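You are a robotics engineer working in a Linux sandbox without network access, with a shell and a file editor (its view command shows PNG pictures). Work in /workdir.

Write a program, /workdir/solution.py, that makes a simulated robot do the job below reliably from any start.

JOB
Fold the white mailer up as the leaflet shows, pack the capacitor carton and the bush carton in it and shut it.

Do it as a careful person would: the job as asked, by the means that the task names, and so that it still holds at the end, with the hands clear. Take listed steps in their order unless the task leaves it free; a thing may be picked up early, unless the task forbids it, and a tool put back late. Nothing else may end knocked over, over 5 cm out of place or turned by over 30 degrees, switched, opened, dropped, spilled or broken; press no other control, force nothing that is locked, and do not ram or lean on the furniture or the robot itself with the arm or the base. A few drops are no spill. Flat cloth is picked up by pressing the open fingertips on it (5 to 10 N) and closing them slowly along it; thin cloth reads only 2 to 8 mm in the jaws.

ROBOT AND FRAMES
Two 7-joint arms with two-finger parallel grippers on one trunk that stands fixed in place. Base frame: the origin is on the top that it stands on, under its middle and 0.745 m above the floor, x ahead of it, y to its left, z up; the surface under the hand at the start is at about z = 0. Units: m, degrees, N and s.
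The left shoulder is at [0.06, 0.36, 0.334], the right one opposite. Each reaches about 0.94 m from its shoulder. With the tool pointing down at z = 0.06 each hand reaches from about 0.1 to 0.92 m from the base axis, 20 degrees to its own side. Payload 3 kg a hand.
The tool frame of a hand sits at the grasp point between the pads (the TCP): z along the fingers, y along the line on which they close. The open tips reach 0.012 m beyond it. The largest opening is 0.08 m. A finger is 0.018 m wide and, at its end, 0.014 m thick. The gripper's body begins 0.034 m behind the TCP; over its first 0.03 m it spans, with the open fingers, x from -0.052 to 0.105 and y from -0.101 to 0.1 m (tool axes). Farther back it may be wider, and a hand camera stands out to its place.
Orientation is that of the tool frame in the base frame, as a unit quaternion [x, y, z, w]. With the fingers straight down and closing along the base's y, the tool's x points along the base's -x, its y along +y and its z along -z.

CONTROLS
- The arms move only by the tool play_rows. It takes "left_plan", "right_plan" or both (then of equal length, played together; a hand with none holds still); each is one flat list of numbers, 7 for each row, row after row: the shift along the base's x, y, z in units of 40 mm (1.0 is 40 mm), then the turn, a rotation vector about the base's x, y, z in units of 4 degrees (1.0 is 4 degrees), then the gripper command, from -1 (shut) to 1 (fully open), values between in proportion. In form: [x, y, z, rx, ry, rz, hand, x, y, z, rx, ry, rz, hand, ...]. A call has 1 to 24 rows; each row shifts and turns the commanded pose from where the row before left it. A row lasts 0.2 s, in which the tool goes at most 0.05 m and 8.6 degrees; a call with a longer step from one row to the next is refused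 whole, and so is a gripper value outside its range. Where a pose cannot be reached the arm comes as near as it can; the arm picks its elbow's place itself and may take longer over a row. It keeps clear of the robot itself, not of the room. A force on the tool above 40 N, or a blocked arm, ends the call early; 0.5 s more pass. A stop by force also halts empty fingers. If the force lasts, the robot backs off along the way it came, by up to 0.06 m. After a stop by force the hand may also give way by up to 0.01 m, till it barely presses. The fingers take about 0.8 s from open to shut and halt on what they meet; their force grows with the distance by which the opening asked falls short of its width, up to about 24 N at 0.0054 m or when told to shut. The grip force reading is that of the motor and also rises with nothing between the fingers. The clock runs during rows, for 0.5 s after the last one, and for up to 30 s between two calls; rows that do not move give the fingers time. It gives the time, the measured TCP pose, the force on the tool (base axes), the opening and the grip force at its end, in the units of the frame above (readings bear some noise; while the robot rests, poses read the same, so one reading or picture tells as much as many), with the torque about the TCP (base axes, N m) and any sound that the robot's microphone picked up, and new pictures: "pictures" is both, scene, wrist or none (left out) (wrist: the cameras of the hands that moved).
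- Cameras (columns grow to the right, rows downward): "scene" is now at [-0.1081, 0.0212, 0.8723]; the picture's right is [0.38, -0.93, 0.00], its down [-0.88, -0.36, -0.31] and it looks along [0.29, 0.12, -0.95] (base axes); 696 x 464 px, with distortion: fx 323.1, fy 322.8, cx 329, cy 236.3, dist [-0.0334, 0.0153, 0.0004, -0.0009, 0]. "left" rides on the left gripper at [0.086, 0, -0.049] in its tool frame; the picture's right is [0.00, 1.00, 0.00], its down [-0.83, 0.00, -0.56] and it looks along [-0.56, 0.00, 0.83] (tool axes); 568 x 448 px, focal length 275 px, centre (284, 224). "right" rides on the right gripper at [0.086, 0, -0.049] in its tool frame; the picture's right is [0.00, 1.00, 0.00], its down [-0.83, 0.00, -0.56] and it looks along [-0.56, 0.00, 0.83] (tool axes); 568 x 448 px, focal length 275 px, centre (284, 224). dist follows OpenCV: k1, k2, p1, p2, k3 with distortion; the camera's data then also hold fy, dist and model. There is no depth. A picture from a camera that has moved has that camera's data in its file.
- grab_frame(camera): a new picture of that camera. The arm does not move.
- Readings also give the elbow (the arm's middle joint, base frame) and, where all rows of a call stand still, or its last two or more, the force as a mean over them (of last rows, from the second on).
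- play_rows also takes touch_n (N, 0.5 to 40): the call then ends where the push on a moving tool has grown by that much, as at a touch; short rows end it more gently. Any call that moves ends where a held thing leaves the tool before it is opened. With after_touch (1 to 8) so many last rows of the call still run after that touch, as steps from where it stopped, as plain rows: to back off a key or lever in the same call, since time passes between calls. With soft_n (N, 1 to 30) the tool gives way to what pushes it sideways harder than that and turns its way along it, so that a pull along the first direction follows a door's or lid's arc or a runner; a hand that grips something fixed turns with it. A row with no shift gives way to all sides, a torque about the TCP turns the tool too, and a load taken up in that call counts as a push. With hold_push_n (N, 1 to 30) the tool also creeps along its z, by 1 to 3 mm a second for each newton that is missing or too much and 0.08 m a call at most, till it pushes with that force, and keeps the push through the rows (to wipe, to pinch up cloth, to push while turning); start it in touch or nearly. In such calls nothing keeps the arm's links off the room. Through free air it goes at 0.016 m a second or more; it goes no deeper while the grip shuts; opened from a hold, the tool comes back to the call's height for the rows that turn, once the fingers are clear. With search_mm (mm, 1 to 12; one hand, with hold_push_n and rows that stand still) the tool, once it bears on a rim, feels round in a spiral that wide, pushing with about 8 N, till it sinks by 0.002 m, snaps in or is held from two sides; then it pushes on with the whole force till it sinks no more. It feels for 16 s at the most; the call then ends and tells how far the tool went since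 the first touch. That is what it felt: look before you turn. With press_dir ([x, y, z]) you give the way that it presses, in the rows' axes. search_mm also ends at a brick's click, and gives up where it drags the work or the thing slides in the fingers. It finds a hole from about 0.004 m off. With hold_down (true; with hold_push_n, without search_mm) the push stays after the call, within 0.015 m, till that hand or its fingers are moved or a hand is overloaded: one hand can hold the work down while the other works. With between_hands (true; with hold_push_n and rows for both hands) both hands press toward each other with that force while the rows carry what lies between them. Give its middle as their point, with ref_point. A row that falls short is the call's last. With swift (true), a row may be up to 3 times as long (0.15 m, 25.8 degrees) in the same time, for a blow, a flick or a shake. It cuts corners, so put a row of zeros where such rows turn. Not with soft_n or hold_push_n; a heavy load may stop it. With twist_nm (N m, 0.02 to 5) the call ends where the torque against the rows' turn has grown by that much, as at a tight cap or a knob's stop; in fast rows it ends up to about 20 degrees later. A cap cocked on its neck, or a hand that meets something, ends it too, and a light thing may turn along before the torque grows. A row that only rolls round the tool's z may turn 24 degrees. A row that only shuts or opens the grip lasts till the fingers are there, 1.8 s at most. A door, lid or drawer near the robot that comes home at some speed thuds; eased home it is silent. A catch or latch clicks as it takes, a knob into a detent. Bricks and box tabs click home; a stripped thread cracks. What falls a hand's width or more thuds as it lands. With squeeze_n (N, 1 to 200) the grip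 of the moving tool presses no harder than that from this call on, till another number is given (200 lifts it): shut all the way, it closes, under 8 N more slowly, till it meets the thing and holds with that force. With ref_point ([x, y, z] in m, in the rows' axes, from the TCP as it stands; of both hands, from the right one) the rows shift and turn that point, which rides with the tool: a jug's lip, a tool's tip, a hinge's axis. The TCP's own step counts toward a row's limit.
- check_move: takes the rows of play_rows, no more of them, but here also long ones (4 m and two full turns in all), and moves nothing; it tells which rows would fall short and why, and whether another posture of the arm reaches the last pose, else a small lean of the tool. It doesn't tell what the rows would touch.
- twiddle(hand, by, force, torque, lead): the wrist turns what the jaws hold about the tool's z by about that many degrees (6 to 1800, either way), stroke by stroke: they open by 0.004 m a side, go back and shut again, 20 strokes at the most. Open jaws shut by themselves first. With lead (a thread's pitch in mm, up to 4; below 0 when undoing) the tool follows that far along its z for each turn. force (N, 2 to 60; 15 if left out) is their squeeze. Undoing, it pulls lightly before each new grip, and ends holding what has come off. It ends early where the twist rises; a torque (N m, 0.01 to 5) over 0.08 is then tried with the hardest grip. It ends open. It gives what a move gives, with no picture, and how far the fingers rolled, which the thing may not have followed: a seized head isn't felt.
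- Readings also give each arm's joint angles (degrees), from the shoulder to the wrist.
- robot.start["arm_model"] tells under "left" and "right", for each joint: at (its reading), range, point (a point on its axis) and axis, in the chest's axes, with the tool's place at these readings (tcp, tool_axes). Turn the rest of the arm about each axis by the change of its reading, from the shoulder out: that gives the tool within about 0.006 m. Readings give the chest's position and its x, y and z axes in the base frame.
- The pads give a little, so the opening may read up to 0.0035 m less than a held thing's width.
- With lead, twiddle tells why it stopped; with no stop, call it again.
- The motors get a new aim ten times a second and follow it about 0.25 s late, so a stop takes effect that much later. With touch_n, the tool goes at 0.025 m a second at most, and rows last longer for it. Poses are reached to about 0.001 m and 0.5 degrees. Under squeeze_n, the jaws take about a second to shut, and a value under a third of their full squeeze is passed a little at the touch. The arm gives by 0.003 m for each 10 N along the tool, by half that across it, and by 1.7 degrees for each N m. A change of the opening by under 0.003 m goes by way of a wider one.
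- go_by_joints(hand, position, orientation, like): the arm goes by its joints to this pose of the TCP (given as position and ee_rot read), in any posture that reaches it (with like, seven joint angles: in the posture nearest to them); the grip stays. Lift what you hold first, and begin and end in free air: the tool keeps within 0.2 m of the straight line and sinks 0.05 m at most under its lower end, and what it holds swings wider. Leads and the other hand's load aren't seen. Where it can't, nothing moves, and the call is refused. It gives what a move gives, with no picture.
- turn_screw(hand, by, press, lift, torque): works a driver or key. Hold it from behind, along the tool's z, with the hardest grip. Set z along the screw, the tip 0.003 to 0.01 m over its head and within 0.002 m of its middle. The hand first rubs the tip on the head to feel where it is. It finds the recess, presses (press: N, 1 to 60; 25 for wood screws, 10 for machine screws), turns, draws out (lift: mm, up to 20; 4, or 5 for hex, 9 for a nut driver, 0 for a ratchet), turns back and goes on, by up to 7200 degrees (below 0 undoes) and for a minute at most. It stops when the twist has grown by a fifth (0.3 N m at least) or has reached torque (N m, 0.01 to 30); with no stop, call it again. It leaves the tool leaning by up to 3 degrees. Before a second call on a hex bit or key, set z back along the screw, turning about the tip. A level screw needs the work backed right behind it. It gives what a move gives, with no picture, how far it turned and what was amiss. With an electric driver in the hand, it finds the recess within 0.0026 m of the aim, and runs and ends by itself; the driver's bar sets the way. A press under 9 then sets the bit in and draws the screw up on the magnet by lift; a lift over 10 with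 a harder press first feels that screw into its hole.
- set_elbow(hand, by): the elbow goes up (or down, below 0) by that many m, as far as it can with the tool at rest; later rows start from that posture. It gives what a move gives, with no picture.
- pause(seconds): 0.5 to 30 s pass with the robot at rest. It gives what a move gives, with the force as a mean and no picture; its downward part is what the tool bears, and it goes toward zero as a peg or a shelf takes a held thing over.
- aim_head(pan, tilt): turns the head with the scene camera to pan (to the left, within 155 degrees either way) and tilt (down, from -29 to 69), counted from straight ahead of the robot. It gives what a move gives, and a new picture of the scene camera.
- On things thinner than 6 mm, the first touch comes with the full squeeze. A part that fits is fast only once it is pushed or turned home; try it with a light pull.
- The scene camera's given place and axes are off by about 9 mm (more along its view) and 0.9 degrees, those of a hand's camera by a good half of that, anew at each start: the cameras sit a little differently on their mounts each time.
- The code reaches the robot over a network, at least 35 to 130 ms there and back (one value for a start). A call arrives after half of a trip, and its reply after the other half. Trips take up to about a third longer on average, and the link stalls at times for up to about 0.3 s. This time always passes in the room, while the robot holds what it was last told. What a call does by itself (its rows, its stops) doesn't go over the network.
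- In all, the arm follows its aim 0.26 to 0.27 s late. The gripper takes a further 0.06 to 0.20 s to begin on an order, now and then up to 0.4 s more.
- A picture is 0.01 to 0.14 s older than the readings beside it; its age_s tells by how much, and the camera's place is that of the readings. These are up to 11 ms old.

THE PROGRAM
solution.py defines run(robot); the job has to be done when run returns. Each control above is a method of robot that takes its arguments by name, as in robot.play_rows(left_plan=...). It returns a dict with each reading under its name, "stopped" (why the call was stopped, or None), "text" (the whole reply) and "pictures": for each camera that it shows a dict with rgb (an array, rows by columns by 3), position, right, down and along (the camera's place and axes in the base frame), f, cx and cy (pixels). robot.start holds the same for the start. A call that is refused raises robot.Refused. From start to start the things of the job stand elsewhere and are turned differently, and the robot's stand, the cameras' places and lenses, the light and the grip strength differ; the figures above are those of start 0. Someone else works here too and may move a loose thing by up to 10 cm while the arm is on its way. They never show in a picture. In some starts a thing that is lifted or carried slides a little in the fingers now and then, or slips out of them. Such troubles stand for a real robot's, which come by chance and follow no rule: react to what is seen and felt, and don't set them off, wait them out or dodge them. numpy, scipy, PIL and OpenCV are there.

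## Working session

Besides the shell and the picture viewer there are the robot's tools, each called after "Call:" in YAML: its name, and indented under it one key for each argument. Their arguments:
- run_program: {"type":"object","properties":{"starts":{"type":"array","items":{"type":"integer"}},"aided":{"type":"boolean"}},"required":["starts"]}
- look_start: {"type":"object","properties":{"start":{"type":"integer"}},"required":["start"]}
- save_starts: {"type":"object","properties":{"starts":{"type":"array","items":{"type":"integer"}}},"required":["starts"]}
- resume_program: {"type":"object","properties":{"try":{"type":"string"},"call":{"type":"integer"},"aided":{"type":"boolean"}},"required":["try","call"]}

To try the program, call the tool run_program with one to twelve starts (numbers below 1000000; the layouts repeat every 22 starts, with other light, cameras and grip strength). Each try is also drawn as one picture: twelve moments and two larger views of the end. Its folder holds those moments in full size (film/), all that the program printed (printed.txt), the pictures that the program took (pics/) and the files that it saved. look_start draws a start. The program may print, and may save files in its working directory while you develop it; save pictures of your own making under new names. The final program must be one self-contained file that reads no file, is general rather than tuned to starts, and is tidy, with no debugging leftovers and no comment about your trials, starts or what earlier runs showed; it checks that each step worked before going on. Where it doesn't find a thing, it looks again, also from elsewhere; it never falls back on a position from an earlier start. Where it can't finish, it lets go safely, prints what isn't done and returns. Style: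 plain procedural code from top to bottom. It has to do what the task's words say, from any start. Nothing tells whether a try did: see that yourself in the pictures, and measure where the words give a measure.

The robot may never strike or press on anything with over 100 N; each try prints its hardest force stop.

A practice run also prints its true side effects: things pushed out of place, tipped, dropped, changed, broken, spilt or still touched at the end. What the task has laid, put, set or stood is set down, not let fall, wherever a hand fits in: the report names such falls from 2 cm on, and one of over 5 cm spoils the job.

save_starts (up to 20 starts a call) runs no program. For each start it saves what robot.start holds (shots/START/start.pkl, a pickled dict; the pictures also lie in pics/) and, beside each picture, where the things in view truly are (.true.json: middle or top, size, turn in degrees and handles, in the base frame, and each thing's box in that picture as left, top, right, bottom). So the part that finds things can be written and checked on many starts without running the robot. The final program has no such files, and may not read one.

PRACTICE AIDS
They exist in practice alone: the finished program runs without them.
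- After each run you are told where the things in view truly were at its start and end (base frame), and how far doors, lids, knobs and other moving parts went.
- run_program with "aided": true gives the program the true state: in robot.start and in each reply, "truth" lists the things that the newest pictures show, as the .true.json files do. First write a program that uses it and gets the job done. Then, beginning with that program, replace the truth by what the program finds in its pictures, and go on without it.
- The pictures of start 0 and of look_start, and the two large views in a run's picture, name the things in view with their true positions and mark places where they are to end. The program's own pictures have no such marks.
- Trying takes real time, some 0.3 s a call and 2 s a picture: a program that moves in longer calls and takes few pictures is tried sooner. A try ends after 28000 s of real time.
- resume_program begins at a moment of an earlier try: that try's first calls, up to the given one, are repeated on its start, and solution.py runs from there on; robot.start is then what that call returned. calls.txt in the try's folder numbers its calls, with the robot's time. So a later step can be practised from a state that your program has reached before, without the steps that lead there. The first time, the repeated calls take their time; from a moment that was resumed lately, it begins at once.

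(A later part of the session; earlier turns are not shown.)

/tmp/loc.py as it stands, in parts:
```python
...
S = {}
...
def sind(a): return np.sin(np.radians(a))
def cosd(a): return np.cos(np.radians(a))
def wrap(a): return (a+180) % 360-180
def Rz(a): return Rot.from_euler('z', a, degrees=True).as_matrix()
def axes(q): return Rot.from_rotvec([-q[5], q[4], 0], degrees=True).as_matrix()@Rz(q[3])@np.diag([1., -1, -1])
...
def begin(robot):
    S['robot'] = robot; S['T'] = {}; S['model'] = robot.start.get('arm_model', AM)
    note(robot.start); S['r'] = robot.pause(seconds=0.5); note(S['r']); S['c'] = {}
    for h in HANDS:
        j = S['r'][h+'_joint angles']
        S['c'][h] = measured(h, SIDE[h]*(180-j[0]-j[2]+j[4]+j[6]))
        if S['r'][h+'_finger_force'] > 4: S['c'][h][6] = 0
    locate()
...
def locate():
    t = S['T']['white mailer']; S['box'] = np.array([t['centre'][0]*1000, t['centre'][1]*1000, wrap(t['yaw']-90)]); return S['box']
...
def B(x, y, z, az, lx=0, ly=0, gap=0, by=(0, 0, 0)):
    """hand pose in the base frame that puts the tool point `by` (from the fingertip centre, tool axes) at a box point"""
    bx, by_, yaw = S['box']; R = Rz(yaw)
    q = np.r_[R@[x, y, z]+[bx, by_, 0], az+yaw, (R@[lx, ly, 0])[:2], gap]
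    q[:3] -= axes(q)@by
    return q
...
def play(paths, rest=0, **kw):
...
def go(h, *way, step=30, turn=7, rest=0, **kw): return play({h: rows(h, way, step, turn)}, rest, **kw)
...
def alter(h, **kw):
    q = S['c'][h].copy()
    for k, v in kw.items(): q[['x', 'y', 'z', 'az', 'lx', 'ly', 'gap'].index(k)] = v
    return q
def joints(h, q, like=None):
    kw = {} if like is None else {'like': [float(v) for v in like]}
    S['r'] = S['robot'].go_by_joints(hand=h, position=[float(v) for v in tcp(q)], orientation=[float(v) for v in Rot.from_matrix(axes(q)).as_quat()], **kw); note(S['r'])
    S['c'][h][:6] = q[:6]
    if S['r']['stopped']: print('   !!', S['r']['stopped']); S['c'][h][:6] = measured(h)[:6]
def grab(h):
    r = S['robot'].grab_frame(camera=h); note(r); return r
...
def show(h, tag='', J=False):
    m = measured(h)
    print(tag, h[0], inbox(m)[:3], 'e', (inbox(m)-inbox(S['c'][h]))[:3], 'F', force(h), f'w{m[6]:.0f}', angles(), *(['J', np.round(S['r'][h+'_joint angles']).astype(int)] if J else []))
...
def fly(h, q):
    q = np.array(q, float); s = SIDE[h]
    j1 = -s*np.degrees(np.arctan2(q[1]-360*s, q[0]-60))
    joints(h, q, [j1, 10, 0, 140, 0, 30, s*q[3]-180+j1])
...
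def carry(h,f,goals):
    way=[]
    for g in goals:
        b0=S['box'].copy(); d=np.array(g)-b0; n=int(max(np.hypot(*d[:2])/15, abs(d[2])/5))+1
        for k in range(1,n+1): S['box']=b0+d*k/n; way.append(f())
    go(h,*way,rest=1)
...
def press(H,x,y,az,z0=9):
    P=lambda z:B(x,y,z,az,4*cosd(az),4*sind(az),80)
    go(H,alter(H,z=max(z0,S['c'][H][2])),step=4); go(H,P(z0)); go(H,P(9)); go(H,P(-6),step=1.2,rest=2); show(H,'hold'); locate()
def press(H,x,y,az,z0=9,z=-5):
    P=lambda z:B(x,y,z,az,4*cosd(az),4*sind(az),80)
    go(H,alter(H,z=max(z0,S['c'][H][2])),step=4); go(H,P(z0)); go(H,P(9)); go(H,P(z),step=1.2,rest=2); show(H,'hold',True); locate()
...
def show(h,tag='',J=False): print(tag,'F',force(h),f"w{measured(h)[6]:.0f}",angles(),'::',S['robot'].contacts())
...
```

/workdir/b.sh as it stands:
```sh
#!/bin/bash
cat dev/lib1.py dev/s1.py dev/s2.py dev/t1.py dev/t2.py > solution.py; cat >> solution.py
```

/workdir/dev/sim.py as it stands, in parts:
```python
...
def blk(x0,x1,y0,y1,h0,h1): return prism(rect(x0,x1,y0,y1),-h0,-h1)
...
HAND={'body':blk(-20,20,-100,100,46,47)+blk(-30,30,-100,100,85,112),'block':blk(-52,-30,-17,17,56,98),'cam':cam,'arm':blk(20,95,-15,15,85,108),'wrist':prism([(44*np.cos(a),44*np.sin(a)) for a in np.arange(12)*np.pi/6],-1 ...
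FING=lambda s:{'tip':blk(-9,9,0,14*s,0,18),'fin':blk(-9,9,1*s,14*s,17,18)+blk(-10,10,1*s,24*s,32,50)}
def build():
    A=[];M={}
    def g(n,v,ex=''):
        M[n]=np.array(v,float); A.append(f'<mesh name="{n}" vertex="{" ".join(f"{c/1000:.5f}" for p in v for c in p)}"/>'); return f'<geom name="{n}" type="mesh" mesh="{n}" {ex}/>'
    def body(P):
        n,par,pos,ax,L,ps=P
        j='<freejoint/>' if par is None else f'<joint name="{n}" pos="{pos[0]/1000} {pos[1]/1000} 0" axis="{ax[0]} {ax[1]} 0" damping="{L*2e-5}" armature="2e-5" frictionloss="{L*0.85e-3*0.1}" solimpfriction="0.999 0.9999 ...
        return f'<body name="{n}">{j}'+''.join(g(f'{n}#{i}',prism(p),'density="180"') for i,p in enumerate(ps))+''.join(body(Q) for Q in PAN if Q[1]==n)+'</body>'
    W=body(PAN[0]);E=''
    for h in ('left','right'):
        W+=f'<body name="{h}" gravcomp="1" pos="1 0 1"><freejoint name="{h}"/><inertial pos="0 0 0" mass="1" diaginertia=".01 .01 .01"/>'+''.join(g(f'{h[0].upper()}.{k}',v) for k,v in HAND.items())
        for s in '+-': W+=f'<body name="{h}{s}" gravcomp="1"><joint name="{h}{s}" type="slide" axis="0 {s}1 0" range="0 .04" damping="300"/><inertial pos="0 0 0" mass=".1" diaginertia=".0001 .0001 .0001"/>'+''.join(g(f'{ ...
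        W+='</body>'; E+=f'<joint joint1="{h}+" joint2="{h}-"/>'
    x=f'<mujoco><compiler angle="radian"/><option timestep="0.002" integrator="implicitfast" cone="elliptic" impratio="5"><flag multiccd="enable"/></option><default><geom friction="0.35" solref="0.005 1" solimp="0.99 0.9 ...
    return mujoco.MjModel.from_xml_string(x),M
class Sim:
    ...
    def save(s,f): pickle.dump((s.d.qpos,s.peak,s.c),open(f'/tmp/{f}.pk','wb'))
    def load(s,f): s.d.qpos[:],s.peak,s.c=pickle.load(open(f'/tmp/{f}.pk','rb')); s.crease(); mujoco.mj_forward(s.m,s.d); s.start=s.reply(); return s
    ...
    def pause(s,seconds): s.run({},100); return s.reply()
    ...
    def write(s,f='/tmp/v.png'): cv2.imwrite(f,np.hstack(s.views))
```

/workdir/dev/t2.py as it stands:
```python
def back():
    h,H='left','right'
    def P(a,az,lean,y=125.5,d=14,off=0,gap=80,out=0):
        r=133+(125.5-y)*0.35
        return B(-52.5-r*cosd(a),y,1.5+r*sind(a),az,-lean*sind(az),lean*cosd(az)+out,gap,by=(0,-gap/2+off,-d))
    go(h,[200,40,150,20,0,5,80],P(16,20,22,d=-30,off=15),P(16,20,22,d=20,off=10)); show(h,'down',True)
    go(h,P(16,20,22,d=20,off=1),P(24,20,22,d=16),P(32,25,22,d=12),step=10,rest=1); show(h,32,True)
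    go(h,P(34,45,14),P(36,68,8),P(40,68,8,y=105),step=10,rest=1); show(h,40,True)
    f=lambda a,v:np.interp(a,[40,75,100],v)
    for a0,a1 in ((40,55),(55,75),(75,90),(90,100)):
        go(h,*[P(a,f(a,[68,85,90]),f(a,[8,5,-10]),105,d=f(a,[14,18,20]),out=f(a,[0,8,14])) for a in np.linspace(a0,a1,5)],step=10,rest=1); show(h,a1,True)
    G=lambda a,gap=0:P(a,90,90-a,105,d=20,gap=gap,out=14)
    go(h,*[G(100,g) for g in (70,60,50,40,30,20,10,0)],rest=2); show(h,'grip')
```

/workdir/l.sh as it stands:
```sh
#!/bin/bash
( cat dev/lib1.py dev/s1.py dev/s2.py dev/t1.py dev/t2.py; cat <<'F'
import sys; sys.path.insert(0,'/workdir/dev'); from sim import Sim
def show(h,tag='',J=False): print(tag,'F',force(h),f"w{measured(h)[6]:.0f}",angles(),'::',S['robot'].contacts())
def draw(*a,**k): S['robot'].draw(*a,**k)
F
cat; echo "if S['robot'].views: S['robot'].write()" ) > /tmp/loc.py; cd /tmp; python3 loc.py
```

Call:
resume_program:
  try: "066_start0"
  call: 43
  aided: true

```text
start 0: the program ran to its end; ended at 148 s after 17 calls; force stops 0; side effects: spares mailer is still touched; spares mailer flap is still touched; spares mailer right dust is still touched; spares mailer left side is still touched; spares mailer left inner is still touched; picture: runs/069_start0/film.png
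truly, at the start (base frame, m): white mailer middle [0.19, -0.055, 0.002], turned 111.0 degrees; capacitor carton middle [0.035, 0.228, 0.009], turned -47.0 degrees; white mailer inside top [0.187, -0.057, 0.003], turned 111.0 degrees; bush carton middle [0.17, 0.215, 0.009], turned -129.0 degrees; mailer leaflet middle [0.495, -0.199, 0.133], turned -80.0 degrees; yellow t-shirt middle [0.311, 0.308, 0.032], its own corners (two of the hem, then the upper outer ends) [[0.29, 0.365, 0.001], [0.337, 0.315, 0.001], [0.301, 0.202, 0.004], [0.275, 0.28, 0.001]], the middle of its top edge [0.278, 0.293, 0.059], 18% lying open; switch base leaflet middle [0.579, 0.662, 0.468], turned -90.0 degrees; green shorts middle [0.601, 0.264, 0.031], its own corners (two of the hem, then the upper outer ends) [[0.638, 0.233, 0.001], [0.675, 0.33, 0.002], [0.484, 0.33, 0.002], [0.559, 0.211, 0.002]], the middle of its top edge [0.5, 0.178, 0.001], 22% lying open; white mailer left front ear middle [0.304, -0.127, 0.002], turned to -0.0 degrees (shut 90.0, open 0.0); white mailer front wall middle [0.267, -0.026, 0.002], turned to 0.0 degrees (shut 90.0, open 0.0); white mailer right front ear middle [0.227, 0.075, 0.002], turned to -0.0 degrees (shut 90.0, open 0.0); white mailer left outer wall middle [0.233, -0.165, 0.002], turned to -0.0 degrees (shut 90.0, open 0.0); white mailer left wall top middle [0.245, -0.196, 0.002], turned to 0.0 degrees (shut 90.0, open 0.0); white mailer left inner wall middle [0.256, -0.226, 0.002], turned to 0.0 degrees (shut 90.0, open 0.0)
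truly, at the end (base frame, m): white mailer middle [0.295, -0.105, 0.002], turned 90.0 degrees; capacitor carton middle [0.035, 0.228, 0.009], turned -47.0 degrees; white mailer inside top [0.291, -0.105, 0.003], turned 90.0 degrees; bush carton middle [0.17, 0.215, 0.009], turned -129.0 degrees; white mailer right lid wing middle [0.259, -0.007, 0.111], turned to 13.8 degrees (shut 90.0, open 0.0); white mailer left outer wall middle [0.295, -0.223, 0.002], turned to 0.3 degrees (shut 90.0, open 0.0); white mailer left wall top middle [0.296, -0.255, 0.002], turned to -0.5 degrees (shut 90.0, open 0.0); white mailer left front ear middle [0.355, -0.212, 0.029], turned to 0.3 degrees (shut 90.0, open 0.0); white mailer left inner wall middle [0.296, -0.288, 0.002], turned to 0.6 degrees (shut 90.0, open 0.0); white mailer left back ear middle [0.246, -0.213, 0.029], turned to 0.1 degrees (shut 90.0, open 0.0); white mailer right back ear middle [0.245, 0.003, 0.03], turned to 0.2 degrees (shut 90.0, open 0.0); white mailer lid middle [0.255, -0.105, 0.111], turned to -1.6 degrees (shut 90.0, open 0.0); white mailer tuck flap middle [0.256, -0.106, 0.187], turned to -12.9 degrees (shut 90.0, open 0.0); white mailer left lid wing middle [0.255, -0.204, 0.111], turned to -1.4 degrees (shut 90.0, open 0.0); white mailer front wall middle [0.355, -0.104, 0.03], turned to 74.6 degrees (shut 90.0, open 0.0); white mailer right outer wall middle [0.294, 0.013, 0.003], turned to 0.2 degrees (shut 90.0, open 0.0)
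truly, parts that move: white mailer left front ear turns from 90 (shut) to 0 (open) degrees: -0 at the start, -0 to 0.3 on the way, 0.3 at the end; white mailer front wall turns from 90 (shut) to 0 (open) degrees: 0 at the start, 0 to 101.6 on the way, 74.6 at the end; white mailer right front ear turns from 90 (shut) to 0 (open) degrees: -0 at the start, -0 to 0.4 on the way, 0.4 at the end; white mailer left outer wall turns from 90 (shut) to 0 (open) degrees: -0 at the start, -0 to 0.3 on the way, 0.3 at the end; white mailer left wall top turns from 90 (shut) to 0 (open) degrees: 0 at the start, -0.5 to 0 on the way, -0.5 at the end; white mailer left inner wall turns from 90 (shut) to 0 (open) degrees: 0 at the start, 0 to 0.6 on the way, 0.6 at the end; white mailer back wall turns from 90 (shut) to 0 (open) degrees: 0 at the start, 0 to 97.3 on the way, 97.3 at the end; white mailer right back ear turns from 90 (shut) to 0 (open) degrees: 0.2 at the start, 0.2 to 0.2 on the way, 0.2 at the end
pre r [  11.2 -124.9   24.2] e [1.2 1.1 2.2] F [ 0.1 -0.7  0.7] w80 F=75 B=16 |+ |- @[ 293. -108.   13.] -1 tilt 13 J [ 25  10  11 173  29  -3 -13]
swivel r [  10.8 -126.6   21.9] e [ 0.8 -0.6 -0.1] F [-0.3  0.2 -0.1] w80 F=75 B=16 |+ |- @[ 292. -105.   12.] 1 tilt 12 J [ 26  12 -12 171 -51  -3  45]
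hold r [  28.4 -125.     3.3] e [ 0.4 -1.   8.3] F [-1.2 -2.7 26.9] w80 F=75 B=16 |+ |- @[ 294. -105.    2.] 1 tilt 0 J [ 52  24 -37 168 -53 -18  50]
down l [-169.2   93.    30.2] e [-0.9  0.7 -0.6] F [ 0.2 -0.5  0.1] w80 F=75 B=16 |+ |- @[ 294. -105.    2.] 1 tilt 0 J [ 69  25  20 165  27 -33 -99]
32 l [-148.2   89.    76. ] e [-0.5  1.2  0.2] F [-0.4  0.7 -0.8] w80 F=75 B=27 lid=2 |+ w=5 |- @[ 294. -105.    5.] 1 tilt 2 J [  71   12   18  167   34  -22 -100]
40 l [-121.8   90.3   84.2] e [-0.5  0.9  0.9] F [-1.4  0.1  0.6] w80 F=75 B=34 lid=5 |+ w=8 |- @[ 294. -105.    5.] 1 tilt 2 J [114   5 -40 160 -15  12 -22]
55 l [-93.4  94.8 106.2] e [-0.7  1.1  0.2] F [-1.4  0.1 -0.2] w80 F=75 B=48 lid=8 |+ w=9 |- @[ 294. -105.    4.] 1 tilt 2 J [112   0 -44 161 -20  13 -16]
75 l [-47.5 100.3 123. ] e [ 0.1  1.1 -0.1] F [-1.5  0.2  0.1] w80 F=75 B=69 lid=8 |+ w=7 |- @[ 294. -105.    3.] 1 tilt 1 J [108  -3 -47 161 -14  12 -20]
90 l [-15.4 100.9 120.1] e [-1.4  1.4 -0.3] F [-1.6  1.2  0.7] w80 F=75 B=84 lid=8 |+ w=6 |- @[ 294. -105.    2.] 1 tilt 1 J [113   1 -53 155  33  18 -61]
100 l [  6.5 101.1 113. ] e [-1.3  1.8 -0.5] F [-0.9  0.7 -0.4] w80 F=75 lid=7 |+ w=5 |- @[ 294. -105.    2.] 1 tilt 0 J [111   8 -54 150  52  28 -78]
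grip l [-31.4 101.5 120.9] e [0.2 1.3 0.5] F [-2.1  5.2  2.3] w7 F=75 B=97 lid=-2 tuck=-13 |+ w=14 |- w=-1 @[ 295. -105.    2.] 0 tilt 0
```

```bash
cd /workdir
cat >> dev/t2.py <<'E'
def M(s,x,y,z,az=0,lx=0,ly=0,gap=0,by=(0,0,0)): return B(x,s*y,z,s*az,lx,s*ly,gap,by=(by[0],s*by[1],by[2]))
def HW(s): return ('right','left')[::s]
def fgrip(s,gap=0,a=85,r=24,out=10): return M(s,52.5+r*cosd(a),-68,1.5+r*sind(a),-90,90-a,-out,gap)
def take(s):
    H,h=HW(s)
    go(H,fgrip(s,50,r=130),fgrip(s,50,r=70)); go(H,fgrip(s,50,80),fgrip(s,0,80),step=15,rest=3); go(H,fgrip(s)); show(H,'took',True)
def ear(s,f,wall,top=140):
    H,h=HW(s)
    def P(t,z=22,r=33,off=12):
        u=85+r*cosd(t)+off*sind(t); v=52.5+(z+14)*cosd(wall)-r*sind(t)+off*cosd(t)
        return M(s,f*v,u,z,0,np.interp(t,[0,90],[-15,0] if f>0 else [32,22]),0,80,by=(0,47,0))
    return P
def ears(s):
    H,h=HW(s)
    P=ear(s,1,85)
    go(h,P(0,90,off=26),P(0,off=26)); go(h,*[P(t,off=14) for t in range(0,141,14)],rest=1); show(h,'fe',True); draw('fe')
    go(h,P(100,off=14),P(60,off=20),P(60,80,off=20)); show(h,'rest')
    P=ear(s,-1,76); d=np.r_[(Rz(S['box'][2])@[0,40*s,0]),0,0,0,0]
    go(h,M(s,0,225,90,0,20,gap=80),P(0,70,off=36)+d,P(0,off=36)+d,P(0,off=36)); show(h,'behind',True); draw('behind')
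    go(h,*[P(t,off=np.interp(t,[0,80],[28,14])) for t in range(0,141,14)],rest=1); show(h,'be',True); draw('be')
    go(h,P(100,off=14),P(60,off=24),P(60,80,off=24)); show(h,'rest')
def draw(*a,**k): pass
E
./l.sh <<'E'
begin(Sim((240,-60,0),{'front wall':145,'back wall':145}))
fly('right',fgrip(1,50,r=130)); take(1); fly('left',B(80,170,150,0,gap=80)); ears(1); S['robot'].save('ears')
E
```

```text
took F [ 0.1  0.1 -0. ] w2 F=85 B=71 |+ |- @[239.6 -61.1   1.7] 0 tilt 0 :: R.fin-/front:0.3 R.tip+/front:23.3 R.tip-/front:23.5
fe F [-1.1  0.5  0.4] w80 F=85 B=72 |+ fe=137 |- @[240.5 -67.9   1.7] 0 tilt 0 :: L.fin+/+frontear:6.1 R.fin+/front:3.9 R.fin-/front:1.4 R.tip+/front:25.0 R.tip-/front:28.3
rest F [-0. -0. -0.] w80 F=85 B=72 |+ fe=79 |- @[239.7 -68.3   1.8] 0 tilt 0 :: L.fin+/+frontear:3.1 R.fin+/front:12.0 R.tip+/front:22.8 R.tip-/front:22.7
behind F [-2.6  3.2  4.5] w79 F=84 B=62 lid=-1 |+ fe=78 o=1 w=-1 |- @[241.1 -74.3   3.8] 1 tilt 1 :: L.body/+wing:3.9 L.fin+/+backear:17.0 R.fin+/front:13.4 R.fin-/front:14.8 R.tip+/front:24.5 R.tip-/front:28.0
be F [0. 0. 0.] w80 F=81 B=71 |+ fe=78 |- @[240.4 -77.5   5.1] 0 tilt 4 :: L.body/+wing:2.2 L.fin+/+backear:18.5 R.body/front:13.3 R.fin+/front:12.5 R.fin-/front:13.9 R.tip+/front:27.6 R.tip-/front:25.6 +backear/+outer:3.1
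rest F [ 0. -0. -0.] w80 F=81 B=71 |+ fe=78 |- @[240.4 -77.6   4.9] 0 tilt 4 :: R.fin-/front:13.2 R.tip+/front:20.0 R.tip-/front:26.4
```

View /tmp/v.png

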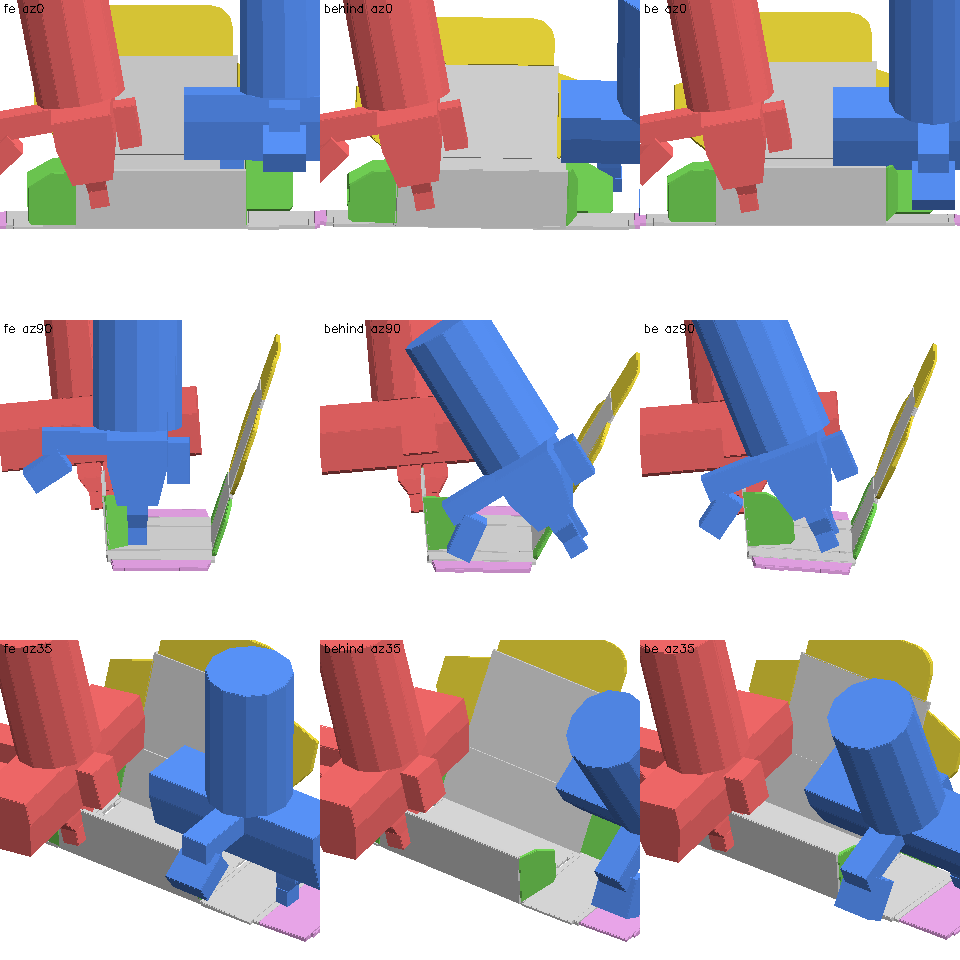

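```bash
cd /workdir && sed -i 's/impratio="5"/impratio="5" noslip_iterations="4"/' dev/sim.py && cat >> dev/t2.py <<'E'
def ears(s):
    H,h=HW(s)
    P=lambda x,y,z,az=0,l=0:M(s,x,y,z,az,l*cosd(az),l*sind(az),80,by=(0,47,0))
    go(h,P(80,122,90,0,-15),P(80,122,27,0,-15)); go(h,P(55,126,27,0,-10),P(28,112,27),P(18,88,27),P(22,68,27),step=10,rest=1); show(h,'fe',True)
    go(h,P(18,100,27),P(18,125,50),P(18,130,80)); show(h,'rest')
    go(h,P(-40,165,70,60,25),P(-95,160,28,60,25),P(-95,124,28,60,25)); show(h,'behind',True); draw('behind')
    go(h,P(-70,124,28,60,25),P(-45,120,27,45,22),step=10); show(h,'be1'); go(h,P(-30,100,27,30,20),P(-27,80,27,20,20),P(-33,62,27,15,20),step=10,rest=1); show(h,'be',True); draw('be')
    go(h,P(-27,100,27,15,20),P(-20,125,50,10,10),P(0,130,90)); show(h,'rest')
E
./l.sh <<'E'
begin(Sim((240,-60,0),{'front wall':145,'back wall':150}))
fly('right',fgrip(1,50,r=130)); take(1); fly('left',B(80,170,150,0,gap=80)); ears(1); S['robot'].save('ears')
E
```

```text
took F [ 0.1 -0.1 -0. ] w3 F=85 B=75 |+ |- @[239.6 -61.1   1.8] 0 tilt 0 :: R.fin-/front:15.4 R.tip+/front:27.6 R.tip-/front:28.9
fe F [-1.1  0.6  0.5] w80 F=86 B=75 |+ fe=134 |- o=1 @[240.8 -65.8   1.7] 0 tilt 0 :: L.fin+/+frontear:7.3 R.fin+/front:12.3 R.fin-/front:15.5 R.tip+/front:28.6 R.tip-/front:28.0
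rest F [ 0. -0. -0.] w80 F=84 B=76 |+ fe=77 |- @[239.7 -66.7   1.9] 0 tilt 0 :: L.fin+/+frontear:3.8 R.fin+/front:14.1 R.tip+/front:23.6 R.tip-/front:25.5
behind F [-0.  0.  0.] w80 F=84 B=75 |+ fe=76 |- @[239.9 -68.5   2.8] 0 tilt 1 :: R.fin+/front:11.3 R.fin-/front:7.9 R.tip+/front:27.9 R.tip-/front:27.4
be1 F [-0.6  0.9  0. ] w80 F=85 B=91 |+ fe=76 be=21 |- @[240.1 -71.    2.4] 0 tilt 1 :: L.tip+/+backear:3.1 R.fin+/front:13.2 R.fin-/front:7.3 R.tip+/front:24.5 R.tip-/front:28.2
be F [0.7 1.2 0.5] w80 F=84 B=66 |+ fe=76 be=120 |- w=-1 @[238.9 -77.5   2.1] 1 tilt 1 :: L.block/+wing:9.1 L.fin+/+backear:6.4 L.tip+/+backear:5.1 R.body/-wing:1.3 R.fin-/front:5.8 R.tip+/front:25.4 R.tip-/front:28.0 +backear/+outer:8.5 +backear/floor:1.0
rest F [-0. -0. -0.] w80 F=84 B=68 |+ fe=76 be=68 |- w=-1 @[239.7 -76.8   2. ] 0 tilt 1 :: L.fin+/+backear:1.1 L.tip+/+backear:2.2 R.tip+/front:12.4 R.tip-/front:11.0
```

```bash
cd /workdir && python3 - <<'E'
s=open('dev/sim.py').read()
s=s.replace("        M[n]=np.array(v,float); A.append(","""        M[n]=V=np.array(v,float)
        if len(V)==8 and all(len(set(V[:,i]))==2 for i in range(3)): return f'<geom name="{n}" type="box" pos="{" ".join(map(str,V.mean(0)/1000))}" size="{" ".join(map(str,np.ptp(V,axis=0)/2000))}" {ex}/>'
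        A.append(""")
s=s.replace("blk(-9,9,1*s,14*s,17,18)+blk(-10,10,1*s,24*s,32,50)","blk(-8.5,8.5,2*s,13.5*s,17,18)+blk(-10,10,2*s,24*s,32,50)")
s=s.replace('solref="0.005 1" solimp="0.99 0.999 0.001"','solref="0.006 1" solimp="0.97 0.995 0.001"').replace('impratio="5"','impratio="50"')
open('dev/sim.py','w').write(s)
E
sed -i 's/P(-30,100,27,30,20),P(-27,80,27,20,20),P(-33,62,27,15,20)/P(-28,112,27,30,22),P(-22,88,27,15,24),P(-29,62,27,10,24)/' dev/t2.py
time ./l.sh <<'E'
begin(Sim((240,-60,0),{'front wall':145,'back wall':150}))
fly('right',fgrip(1,50,r=130)); take(1); fly('left',B(80,170,150,0,gap=80)); ears(1); S['robot'].save('ears')
E
```

```text
took F [ 0.  -0.2  0.4] w3 F=85 B=77 |+ |- @[239.1 -61.4   1.5] 1 tilt 0 :: R.tip+/front:6.1 R.tip-/front:5.6
fe F [-0.8  1.   0.5] w80 F=85 B=77 |+ fe=138 |- @[239.7 -61.5   1.5] 0 tilt 0 :: L.fin+/+frontear:2.9 R.tip+/front:9.1 R.tip-/front:8.6
rest F [ 0. -0. -0.] w80 F=85 B=77 |+ fe=78 |- @[239.7 -61.    1.5] 0 tilt 0 :: L.fin+/+frontear:1.9 R.tip+/front:6.1 R.tip-/front:6.3
behind F [ 0.1  0.6 -0.1] w80 F=85 B=76 |+ fe=78 |- @[238.9 -61.7   1.6] 1 tilt 0 :: L.body/+wing:1.1 R.tip+/front:6.5 R.tip-/front:6.4
be1 F [-0.5  1.1  0.7] w80 F=85 B=91 |+ fe=78 be=29 |- @[239.9 -61.7   1.5] 0 tilt 0 :: L.body/+wing:0.5 L.fin+/+backear:2.4 L.tip+/+backear:0.8 R.tip+/front:6.3 R.tip-/front:6.3
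be F [-0.   3.4  0.6] w80 F=86 B=81 lid=2 |+ fe=78 be=118 o=-1 w=57 |- @[232.7 -69.1   1.8] 7 tilt 0 :: L.block/+wing:5.7 L.fin+/+backear:2.8 L.fin+/+frontear:1.4 L.tip+/+backear:4.8 R.tip+/front:12.5 R.tip-/front:12.3 +backear/+outer:3.3 +backear/floor:2.5
rest F [-0. -0. -0.] w80 F=85 B=77 |+ fe=78 be=66 w=29 |- @[239.  -61.7   1.5] 1 tilt 0 :: L.block/+wing:2.0 L.fin+/+backear:1.0 L.tip+/+backear:1.6 R.tip+/front:11.9 R.tip-/front:11.8
real	0m7.419s
user	0m7.363s
sys	0m0.110s
```

```bash
cd /workdir && cat > dev/t3.py <<'E'
def M(s,x,y,z,az=0,lx=0,ly=0,gap=0,by=(0,0,0)): return B(x,s*y,z,s*az,lx,s*ly,gap,by=(by[0],s*by[1],by[2]))
def HW(s): return ('right','left')[::s]
def fgrip(s,gap=0,a=85,r=24,out=10): return M(s,52.5+r*cosd(a),-68,1.5+r*sind(a),-90,90-a,-out,gap)
def take(s):
    H,h=HW(s)
    go(H,fgrip(s,50,r=130),fgrip(s,50,r=70)); go(H,fgrip(s,50,80),fgrip(s,0,80),step=15,rest=3); go(H,fgrip(s)); show(H,'took',True)
def IF(s): return lambda x,y,z,az=0,lx=0,ly=0,gap=80:M(s,x,y,z,az,lx,ly,gap,by=(0,gap/2+7,0))
def fear(s):
    H,h=HW(s); P=IF(s)
    go(h,P(80,122,90,0,-15),P(80,122,27,0,-15)); go(h,P(55,126,27,0,-10),P(28,112,27),P(18,88,27),P(22,68,27),step=10,rest=1); show(h,'fe',True)
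    go(h,P(18,100,27),P(18,125,50),P(18,130,80)); show(h,'rest')
def bear(s,way=None):
    H,h=HW(s); P=IF(s)
    way=way or [(-45,124,28,35,18,15),(-27,116,28,0,16,12),(-20,92,28,-20,15,12),(-27,60,28,-25,15,12)]
    go(h,P(-40,165,70,60,12,22),P(-95,160,28,60,12,22),P(-95,124,28,60,12,22)); show(h,'behind',True)
    go(h,P(-70,124,28,60,12,22),*[P(*w) for w in way],step=10,rest=1); show(h,'be',True); draw('be')
    go(h,P(-20,100,28,*way[-1][3:]),P(-15,125,55,-10,10,5),P(0,130,90)); show(h,'rest')
def draw(*a,**k): pass
E
python3 - <<'E'
s=open('/workdir/dev/t2.py').read(); open('/workdir/dev/t2.py','w').write(s[:s.index('def M(')])
E
sed -i 's#dev/t2.py#dev/t2.py dev/t3.py#' b.sh l.sh
./l.sh <<'E'
begin(Sim((240,-60,0),{'front wall':145,'back wall':150}))
fly('right',fgrip(1,50,r=130)); take(1); fly('left',B(80,170,150,0,gap=80)); fear(1); S['robot'].save('fe'); bear(1);S['robot'].save('ears')
E
```

```text
took F [ 0.  -0.2  0.4] w3 F=85 B=77 |+ |- @[239.1 -61.4   1.5] 1 tilt 0 :: R.tip+/front:6.1 R.tip-/front:5.6
fe F [-0.8  1.   0.5] w80 F=85 B=77 |+ fe=138 |- @[239.7 -61.5   1.5] 0 tilt 0 :: L.fin+/+frontear:2.9 R.tip+/front:9.1 R.tip-/front:8.6
rest F [ 0. -0. -0.] w80 F=85 B=77 |+ fe=78 |- @[239.7 -61.    1.5] 0 tilt 0 :: L.fin+/+frontear:1.9 R.tip+/front:6.1 R.tip-/front:6.3
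behind F [ 0.1  0.6 -0.1] w80 F=85 B=76 |+ fe=78 |- @[238.9 -61.7   1.6] 1 tilt 0 :: L.body/+wing:1.4 R.tip+/front:6.5 R.tip-/front:6.4
be F [ 0.2  4.8 12.5] w80 F=85 B=75 |+ fe=78 be=135 i=1 |- @[239.5 -62.4   1.5] 1 tilt 0 :: L.body/+wing:0.5 L.fin+/+backear:1.3 L.tip+/+backear:2.3 L.tip-/+inner:11.5 L.tip-/+walltop:12.5 R.tip+/front:6.3 R.tip-/front:6.3
rest F [-0. -0. -0.] w80 F=85 B=72 |+ fe=78 be=77 t=-1 |- @[239.4 -61.4   1.5] 1 tilt 0 :: L.tip+/+backear:1.6 L.tip-/+inner:12.0 L.tip-/+walltop:12.2 R.tip+/front:5.1 R.tip-/front:5.1
```

```bash
cd /workdir && sed -i 's/(-20,92,28,-20,15,12),(-27,60,28,-25,15,12)/(-20,92,30,-20,15,7),(-27,60,31,-25,15,7)/; s/P(-20,100,28,/P(-20,100,31,/' dev/t3.py && cat >> dev/t3.py <<'E'
def pose(p,R,near,gap):
    u=-R[:,2]; lean=u[:2]/max(np.hypot(*u[:2]),1e-9)*np.degrees(np.arctan2(np.hypot(*u[:2]),u[2]))
    x=Rot.from_rotvec([lean[1],-lean[0],0],degrees=True).apply(R[:,0])
    return np.r_[p,near+wrap(np.degrees(np.arctan2(x[1],x[0]))-near),lean,gap]
def turned(q,at,axis,a):
    R=Rot.from_rotvec(Rz(S['box'][2])@axis*a,degrees=True).as_matrix(); c=B(*at,0)[:3]
    return pose(c+R@(q[:3]-c),R@axes(q),q[3],q[6])
def strip(s,T=18):
    H,h=HW(s)
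    G=lambda t:turned(fgrip(s),(0,-210*s,0),[s,0,0],t)
    def P(t,a,d=14,off=0,ly=0): return M(s,30,-210+298*cosd(t)+123*cosd(a)+off,1.5+298*sind(t)+123*sind(a),0,0,ly,80,by=(0,-40,-d))
    go(h,M(s,30,200,230,gap=80)); go(H,*[G(t) for t in np.linspace(0,T,6)],rest=1); show(H,'rolled',True)
    go(h,P(T,T,-30,12,8),P(T,T,24,12,8)); show(h,'by',True); draw('by')
    go(h,P(T,T,22,2,8),P(T,T+8,18,0,8),P(T,35,14,0,8),step=10,rest=1); show(h,35)
    K=np.linspace(0,1,12); play({H:[G(T*(1-k)) for k in K],h:[P(T*(1-k),35+25*k,ly=8*(1-k)) for k in K]},1); show(h,60,True); draw('60')
    go(h,*[P(0,a) for a in (70,80,90,97)],step=12,rest=1); show(h,97); draw('97')
E
./l.sh <<'E'
begin(Sim().load('fe')); S['box']=np.array([240.,-60,0]); bear(1); S['robot'].save('ears'); strip(1); S['robot'].save('strip')
E
```

```text
behind F [ 0.1  0.6 -0.1] w80 F=85 B=76 |+ fe=78 |- @[238.9 -61.7   1.6] 1 tilt 0 :: L.body/+wing:1.4 R.tip+/front:6.4 R.tip-/front:6.4
be F [0.5 1.2 0.3] w80 F=85 B=75 |+ fe=78 be=134 |- @[238.2 -62.5   1.5] 1 tilt 0 :: L.body/+wing:0.5 L.fin+/+backear:1.4 L.tip+/+backear:2.0 R.tip+/front:7.9 R.tip-/front:7.7
rest F [-0. -0. -0.] w80 F=85 B=73 |+ fe=78 be=76 |- @[239.1 -61.4   1.5] 1 tilt 0 :: L.tip+/+backear:1.7 R.tip+/front:7.9 R.tip-/front:7.7
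rolled F [ 0.1  0.2 -0.1] w3 F=80 B=73 |+ fe=78 be=76 |- o=2 t=2 i=2 @[239.6 -70.5  60.5] -1 tilt 18 :: R.tip+/front:5.5 R.tip-/front:5.5 -backear/-outer:0.8
by F [-0.  0.  0.] w80 F=80 B=73 |+ fe=78 be=76 |- o=2 t=2 i=2 @[239.6 -70.5  59.6] -1 tilt 18 :: R.tip+/front:4.9 R.tip-/front:4.9 -backear/-outer:0.6
35 F [-0.1  0.7 -0.3] w80 F=80 B=73 |+ fe=78 be=76 o=13 t=6 i=5 |- o=2 t=2 i=2 @[239.4 -71.   60.3] -1 tilt 18 :: L.tip-/+inner:1.1 R.tip+/front:5.0 R.tip-/front:5.1 -backear/-outer:0.6 -frontear/-outer:0.2
60 F [0.  0.9 0.3] w80 F=85 B=73 |+ fe=84 be=76 o=53 t=6 i=6 |- t=1 i=1 @[238.7 -62.3   1.5] 1 tilt 0 :: L.tip-/+inner:1.8 R.tip+/front:6.3 R.tip-/front:6.3 -backear/-outer:0.8 +frontear/+outer:0.5
97 F [-0.4 13.8  0.7] w80 F=85 B=73 |+ fe=90 be=89 o=88 t=6 i=5 |- o=2 t=1 i=1 @[239.3 -65.2   4.5] 0 tilt 2 :: L.body/R.wrist:12.2 L.tip-/+inner:1.2 R.tip+/front:6.4 R.tip-/front:6.4 -backear/-outer:1.4 -frontear/-outer:0.3 +backear/+outer:0.4 +frontear/+outer:0.5
```

```bash
cd /workdir && python3 - <<'E'
s=open('/workdir/dev/t3.py').read()
s=s.replace("def P(t,a,d=14,off=0,ly=0): return M(s,30,-210+298*cosd(t)+123*cosd(a)+off,1.5+298*sind(t)+123*sind(a),0,0,ly,80,by=(0,-40,-d))","def P(t,a,d=14,off=0,ly=0,gap=80): return M(s,25,-210+298*cosd(t)+123*cosd(a)+off,1.5+298*sind(t)+123*sind(a),0,0,ly,gap,by=(0,-gap/2,-d))")
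s=s.replace("    go(h,*[P(0,a) for a in (70,80,90,97)],step=12,rest=1); show(h,97); draw('97')\n","""    go(h,P(0,70,gap=50),P(0,80,gap=36),P(0,86,gap=36),step=12,rest=1); show(h,86,True)
    go(h,*[P(0,a,gap=36) for a in (70,55,40)],P(0,35,10,15,gap=36),P(0,35,-30,15,gap=36),step=20); show(h,'rest')
def roll(s,g=36):
    H,h=HW(s)
    P=lambda y,z,gap=g,ly=0:M(s,0,y,z,0,0,ly,gap,by=(0,gap/2+14,0))
    A=lambda a,off=0:P(88+122*cosd(a)+off,122*sind(a)-9)
    go(h,P(225,110),A(28,20),*[A(a) for a in range(30,91,10)],step=15); show(h,90)
    go(h,P(75,105),P(60,92),step=8,rest=1); show(h,'a'); draw('a',((0,8),(35,35)))
    go(h,P(48,76),P(42,60),step=8,rest=1); show(h,'b',True); draw('b',((0,8),(35,35)))
    go(h,P(41,40),step=6,rest=1); show(h,'c')
    go(h,P(41,20),step=6,rest=1); show(h,'d'); draw('d',((0,8),(35,35)))
    go(h,*[P(91-k-14,20,k) for k in range(g,0,-5)],P(70.5,20,0),rest=3); show(h,'pinch'); draw('pinch',((0,8),(35,35)))
""")
open('/workdir/dev/t3.py','w').write(s)
E
./l.sh <<'E'
begin(Sim().load('ears')); S['box']=np.array([240.,-60,0]); strip(1); S['robot'].save('strip'); roll(1)
E
```

```text
rolled F [ 0.1  0.2 -0.1] w3 F=80 B=73 |+ fe=78 be=76 |- o=2 t=2 i=2 @[239.9 -70.3  60.5] -1 tilt 18 :: R.tip+/front:5.6 R.tip-/front:5.6 -backear/-outer:0.7
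by F [0. 0. 0.] w80 F=80 B=73 |+ fe=78 be=76 |- o=2 t=2 i=2 @[239.9 -70.3  59.7] -1 tilt 18 :: R.tip+/front:4.9 R.tip-/front:4.9 -backear/-outer:0.6
35 F [-0.1  0.7 -0.3] w80 F=80 B=73 |+ fe=78 be=76 o=13 t=6 i=5 |- o=2 t=2 i=2 @[239.7 -70.7  60.5] -1 tilt 18 :: L.tip-/+inner:1.5 R.tip+/front:5.1 R.tip-/front:5.2 -backear/-outer:0.6 -frontear/-outer:0.2
60 F [0.1 0.9 0.3] w80 F=85 B=73 |+ fe=84 be=76 o=54 t=6 i=6 |- t=1 i=1 @[239.  -62.1   1.5] 1 tilt 0 :: L.tip-/+inner:1.8 R.tip+/front:6.3 R.tip-/front:6.3 -backear/-outer:0.8 +frontear/+outer:0.6
86 F [0.3 0.9 0.1] w36 F=85 B=73 |+ fe=88 be=86 o=80 t=7 i=6 |- t=1 i=1 @[238.9 -62.    1.5] 1 tilt 0 :: L.tip-/+inner:1.8 R.tip+/front:6.3 R.tip-/front:6.2 +backear/+outer:0.4 +frontear/+outer:0.5
rest F [ 0. -0. -0.] w36 F=85 B=73 |+ fe=79 be=77 o=36 |- t=1 i=1 @[239.3 -61.5   1.5] 1 tilt 0 :: L.tip+/+inner:0.2 L.tip-/+inner:0.9 R.tip+/front:6.3 R.tip-/front:6.2 +backear/+outer:0.4 +frontear/+outer:0.4
90 F [0.2 0.9 0.1] w36 F=85 B=73 |+ fe=89 be=88 o=85 t=6 i=5 |- t=1 i=1 @[239.2 -61.6   1.6] 1 tilt 0 :: L.tip+/+inner:1.0 R.tip+/front:5.5 R.tip-/front:5.5 +backear/+outer:0.4 +frontear/+outer:0.7
a F [0.  1.2 2. ] w36 F=85 B=73 |+ fe=90 be=90 o=90 t=33 i=9 |- t=1 i=1 @[239.3 -61.6   1.5] 1 tilt 0 :: L.tip+/+inner:2.3 R.tip+/front:5.5 R.tip-/front:5.5 +backear/+outer:0.5 +backear/+walltop:1.0 +frontear/+outer:0.8
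b F [-0.   0.8  3.6] w36 F=85 B=73 |+ fe=90 be=91 o=90 t=69 i=29 |- t=1 i=1 @[239.2 -61.6   1.5] 1 tilt 0 :: L.tip+/+inner:2.5 R.tip+/front:5.4 R.tip-/front:5.4 +backear/+walltop:13.9 +frontear/+outer:0.8
c F [ 0.  -0.6  2.5] w36 F=85 B=74 |+ fe=90 be=89 o=87 t=77 i=55 |- t=1 i=1 @[239.3 -61.6   1.5] 1 tilt 0 :: L.tip+/+inner:3.5 L.tip-/+outer:0.8 R.tip+/front:5.5 R.tip-/front:5.4 +backear/+inner:4.7 +backear/+outer:0.8 +backear/+walltop:13.7 +frontear/+outer:0.4
d F [ 0.1 -1.2  1.4] w36 F=85 B=74 |+ fe=90 be=89 o=88 t=77 i=73 |- t=1 i=1 @[239.3 -61.2   1.5] 1 tilt 0 :: L.tip+/+inner:2.6 L.tip-/+outer:0.6 R.tip+/front:5.4 R.tip-/front:5.4 +backear/+inner:5.4 +backear/+outer:1.4 +backear/+walltop:4.4 +frontear/+outer:0.4
pinch F [-0.2  0.1 -0.4] w8 F=85 B=74 |+ fe=90 be=90 o=89 t=73 i=108 |- t=1 i=1 @[240.  -60.9   1.6] 0 tilt 0 :: L.tip+/+inner:10.8 L.tip-/+outer:8.0 R.tip+/front:6.6 R.tip-/front:6.3 +backear/+inner:6.6 +backear/+outer:1.9 +backear/+walltop:18.4 +frontear/+inner:5.8 +frontear/+outer:3.8Traceback (most recent call last):
  File "/tmp/loc.py", line 308, in <module>
    if S['robot'].views: S['robot'].write()
                         ~~~~~~~~~~~~~~~~^^
  File "/workdir/dev/sim.py", line 104, in write
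    def write(s,f='/tmp/v.png'): cv2.imwrite(f,np.hstack(s.views))
                                               ~~~~~~~~~^^^^^^^^^
    return _nx.concatenate(arrs, 1, dtype=dtype, casting=casting)
           ~~~~~~~~~~~~~~~^^^^^^^^^^^^^^^^^^^^^^^^^^^^^^^^^^^^^^^
ValueError: all the input array dimensions except for the concatenation axis must match exactly, but along dimension 0, the array at index 0 has size 960 and the array at index 2 has size 640
```

```bash
cd /workdir && sed -i "s/def write(s,f='\/tmp\/v.png'): cv2.imwrite(f,np.hstack(s.views))/def write(s,f='\/tmp\/v.png'): n=min(len(v) for v in s.views); cv2.imwrite(f,np.hstack([v[:n] for v in s.views[-5:]]))/" dev/sim.py && python3 - <<'E'
s=open('/workdir/dev/t2.py').read()
s=s[:s.index("    f=lambda a,v:np.interp(a,[40,75,100],v)")]+'''    f=lambda a,v:np.interp(a,[40,75,95],v)
    go(h,*[P(a,f(a,[68,85,90]),f(a,[8,5,-5]),f(a,[105,107,110]),d=f(a,[14,18,22]),out=f(a,[0,8,20])) for a in np.linspace(40,95,12)],step=14,rest=1); show(h,95,True)
    go(h,*[wgrip(95,g) for g in (70,60,50,40,30,20,10,0)],rest=2); show(h,'grip')
def wgrip(a,gap=0,d=22,c=0): return B(-52.5-138.5*cosd(a),110,1.5+138.5*sind(a),90,a-90,20,gap,by=(0,(c-1)*gap/2,-d))
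def over(goal=(240,-60,0)):
    h,H='left','right'
    go(H,alter(H,z=12),step=5); go(H,B(10,-135,30,-170,gap=80),B(15,-150,85,-180,gap=80),[350,-330,110,-180,0,0,80]); show(H,'away',True)
    go(h,wgrip(105)); carry(h,lambda:wgrip(105),[goal]); show(h,'carried',True)
    go(h,wgrip(115),wgrip(125),wgrip(134),step=12,rest=1); show(h,134,True); S['robot'].pause(seconds=25)
    go(h,wgrip(120),wgrip(105),wgrip(90),wgrip(80),step=15,rest=1); go(h,wgrip(80,50,c=1),rest=2); show(h,'open')
    go(h,alter(h,y=S['c'][h][1]+60),[330,150,200,20,0,0,80]); show(h,'free',True); locate()
'''
open('/workdir/dev/t2.py','w').write(s)
E
./l.sh <<'E'
begin(Sim((294,-108,0),{'front wall':145,'back wall':40}))
fly('right',B(28,-126,100,-160,gap=80)); press('right',28,-126,-160); fly('left',[260,120,200,45,0,0,80]); back(); over()
E
tail -18 runs/069_start0/calls.txt | head -11
```

```text
hold F [ 0.3 -0.1 22.3] w80 F=75 B=14 |+ |- @[ 294.  -108.     1.5] 0 tilt 0 :: R.tip+/-outer:2.1 R.tip+/floor:2.6 R.tip-/-inner:8.8
down F [-0.  0. -0.] w80 F=75 B=14 |+ |- @[ 294.  -108.     1.5] 0 tilt 0 :: R.tip+/-outer:2.1 R.tip+/floor:2.6 R.tip-/-inner:8.8
32 F [-0.3  0.6 -0.5] w80 F=75 B=28 lid=3 |+ w=4 |- o=1 @[ 294.  -108.     2.9] 0 tilt 1 :: L.tip-/+wing:1.5 R.tip+/-outer:2.1 R.tip+/floor:3.4 R.tip-/-inner:9.3
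40 F [-1.4  1.  -0.1] w80 F=75 B=36 lid=6 |+ w=6 |- o=1 @[ 294.  -108.     2.3] 0 tilt 1 :: L.tip-/+wing:2.8 R.tip+/-outer:1.3 R.tip+/floor:3.4 R.tip-/-inner:9.3
95 F [-1.1  0.4  0.4] w80 F=75 B=91 lid=7 |+ w=4 |- @[ 294.  -108.     1.5] 0 tilt 0 :: L.tip-/+wing:1.7 R.tip+/-outer:2.1 R.tip+/floor:2.6 R.tip-/-inner:9.1
grip F [-1.7 -0.   1.5] w-0 F=75 B=93 lid=2 |+ |- @[ 294.1 -108.     1.5] -0 tilt 0 :: L.tip+/+wing:16.1 L.tip-/+wing:17.3 R.tip+/-outer:2.1 R.tip+/floor:2.7 R.tip-/-inner:9.0
away F [-0.  0. -0.] w80 F=77 B=86 lid=9 |+ |- @[ 302.9 -107.5    1.5] -0 tilt 0 :: L.block/tuckflap:9.5 L.tip+/+wing:18.3 L.tip-/+wing:18.2 R.tip+/-outer:2.1 R.tip+/floor:2.6 R.tip-/-inner:8.7
carried F [-0.2  0.   0.9] w0 F=77 B=85 lid=19 |+ w=2 |- @[256.5 -61.3   1.6] -2 tilt 0 :: L.tip+/+wing:18.6 L.tip-/+wing:19.5
134 F [0.  0.3 1.8] w0 F=77 B=116 lid=16 |+ w=7 |- @[253.2 -62.6   1.6] -4 tilt 0 :: L.tip+/+wing:17.1 L.tip-/+wing:17.8
open F [0. 0. 0.] w50 F=76 B=62 lid=8 |+ w=1 |- @[258.1 -55.3   1.5] 2 tilt 0 :: L.block/tuckflap:8.8 L.tip+/+wing:18.4 L.tip-/+wing:19.1
free F [-0.  0. -0.] w80 F=76 B=61 lid=8 |+ w=1 |- @[258.1 -55.3   1.5] 2 tilt 0 :: 
43 111.9 s play_rows
44 113.0 s pause
45 114.9 s play_rows
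46 117.5 s go_by_joints
47 118.3 s play_rows
48 119.3 s play_rows
49 120.0 s play_rows
50 123.4 s play_rows
51 127.8 s go_by_joints
52 130.4 s play_rows
53 132.6 s play_rows
```

```bash
cd /workdir && python3 - <<'E'
s=open('/workdir/dev/t2.py').read()
s=s.replace("f(a,[105,107,110])","f(a,[105,108,114])").replace("138.5*cosd(a),110,1.5+138.5*sind(a),90,a-90,20","137*cosd(a),114,1.5+137*sind(a)+dz,90,a-90,20").replace("d=22,c=0)","d=22,c=0,dz=0)")
s=s.replace("""def wgrip(a,gap=0,d=22,c=0,dz=0): return B(-52.5-137*cosd(a),114,1.5+137*sind(a)+dz,90,a-90,20,gap,by=(0,(c-1)*gap/2,-d))""","""def wgrip(a,gap=0,d=22,c=0,dz=0): return turned(B(-52.5,114,138.5,90,0,20,gap,by=(0,(c-1)*gap/2,-d)),(-52.5,0,1.5),[0,1,0],a-90)+[0,0,dz,0,0,0,0]""")
s=s.replace("go(h,wgrip(105)); carry(h,lambda:wgrip(105),[goal])","go(h,wgrip(95,dz=70)); carry(h,lambda:wgrip(95,dz=70),[goal])").replace("go(h,wgrip(115),wgrip(125),wgrip(134),step=12","go(h,wgrip(105,dz=55),wgrip(115,dz=35),wgrip(125,dz=15),wgrip(138,dz=-1),step=12").replace("goal=(240,-60,0)","goal=(230,-60,0)")
open('/workdir/dev/t2.py','w').write(s)
E
./l.sh <<'E' | tail -6
begin(Sim((294,-108,0),{'front wall':145,'back wall':40}))
fly('right',B(28,-126,100,-160,gap=80)); press('right',28,-126,-160); fly('left',[260,120,200,45,0,0,80]); back(); over()
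E
```

```text
grip F [-1.7 -0.8  0.7] w-0 F=75 B=94 lid=2 |+ |- @[ 294.1 -108.     1.5] -0 tilt 0 :: L.tip+/+wing:13.0 L.tip-/+wing:18.3 R.tip+/-outer:2.1 R.tip+/floor:2.6 R.tip-/-inner:9.0
away F [-0.  0. -0.] w80 F=78 B=86 lid=9 |+ |- @[ 305.  -102.2    1.5] 1 tilt 0 :: L.block/tuckflap:9.1 L.tip+/+wing:16.7 L.tip-/+wing:19.5 R.body/lid:6.2 R.tip+/-outer:2.1 R.tip+/floor:2.6 R.tip-/-inner:8.7
carried F [-0.1  0.1  0.1] w-0 F=76 B=58 lid=2 tuck=2 |+ w=-3 |- o=1 @[220.  -51.1  33.2] -1 tilt 35 :: L.block/tuckflap:9.8 L.tip+/+wing:18.5 L.tip-/+wing:20.5
134 F [-0.3  0.8  4.4] w0 F=77 B=137 lid=2 |+ be=-3 w=4 |- be=-3 @[237.1 -62.9   1.5] 5 tilt 0 :: L.block/tuckflap:8.1 L.tip+/+wing:16.8 L.tip-/+wing:22.0 -backear/-outer:6.9 -backear/floor:14.3 +backear/+outer:6.9 +backear/floor:14.3
open F [-0. -0. -0.] w50 F=76 B=75 lid=1 |+ |- @[231.3 -61.7   1.5] -0 tilt 0 :: L.tip+/+wing:18.3 L.tip-/+wing:21.1 -backear/-outer:6.7 -backear/floor:13.2 +backear/+outer:6.7 +backear/floor:13.2
free F [-0.  0. -0.] w80 F=76 B=75 lid=1 |+ |- @[231.3 -61.7   1.5] -0 tilt 0 :: 
```

```bash
cd /workdir && sed -i 's/B(10,-135,30,-170,gap=80),B(15,-150,85,-180,gap=80)/B(28,-135,30,-165,gap=80),B(32,-160,80,-170,gap=80)/; s/wgrip(138,dz=-1)/wgrip(135)/' dev/t2.py && ./b.sh <<'E'
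def main():
    S['c']['right']=B(28,-124,-5,-160,4*cosd(-160),4*sind(-160),80)
    back(); over()
    fly('right',[370,-180,160,-120,0,0,80]); show('right','fly',True)
    take(1); fear(1); bear(1); strip(1); roll(1); grab('scene')
E
```

```text
(no output)
```

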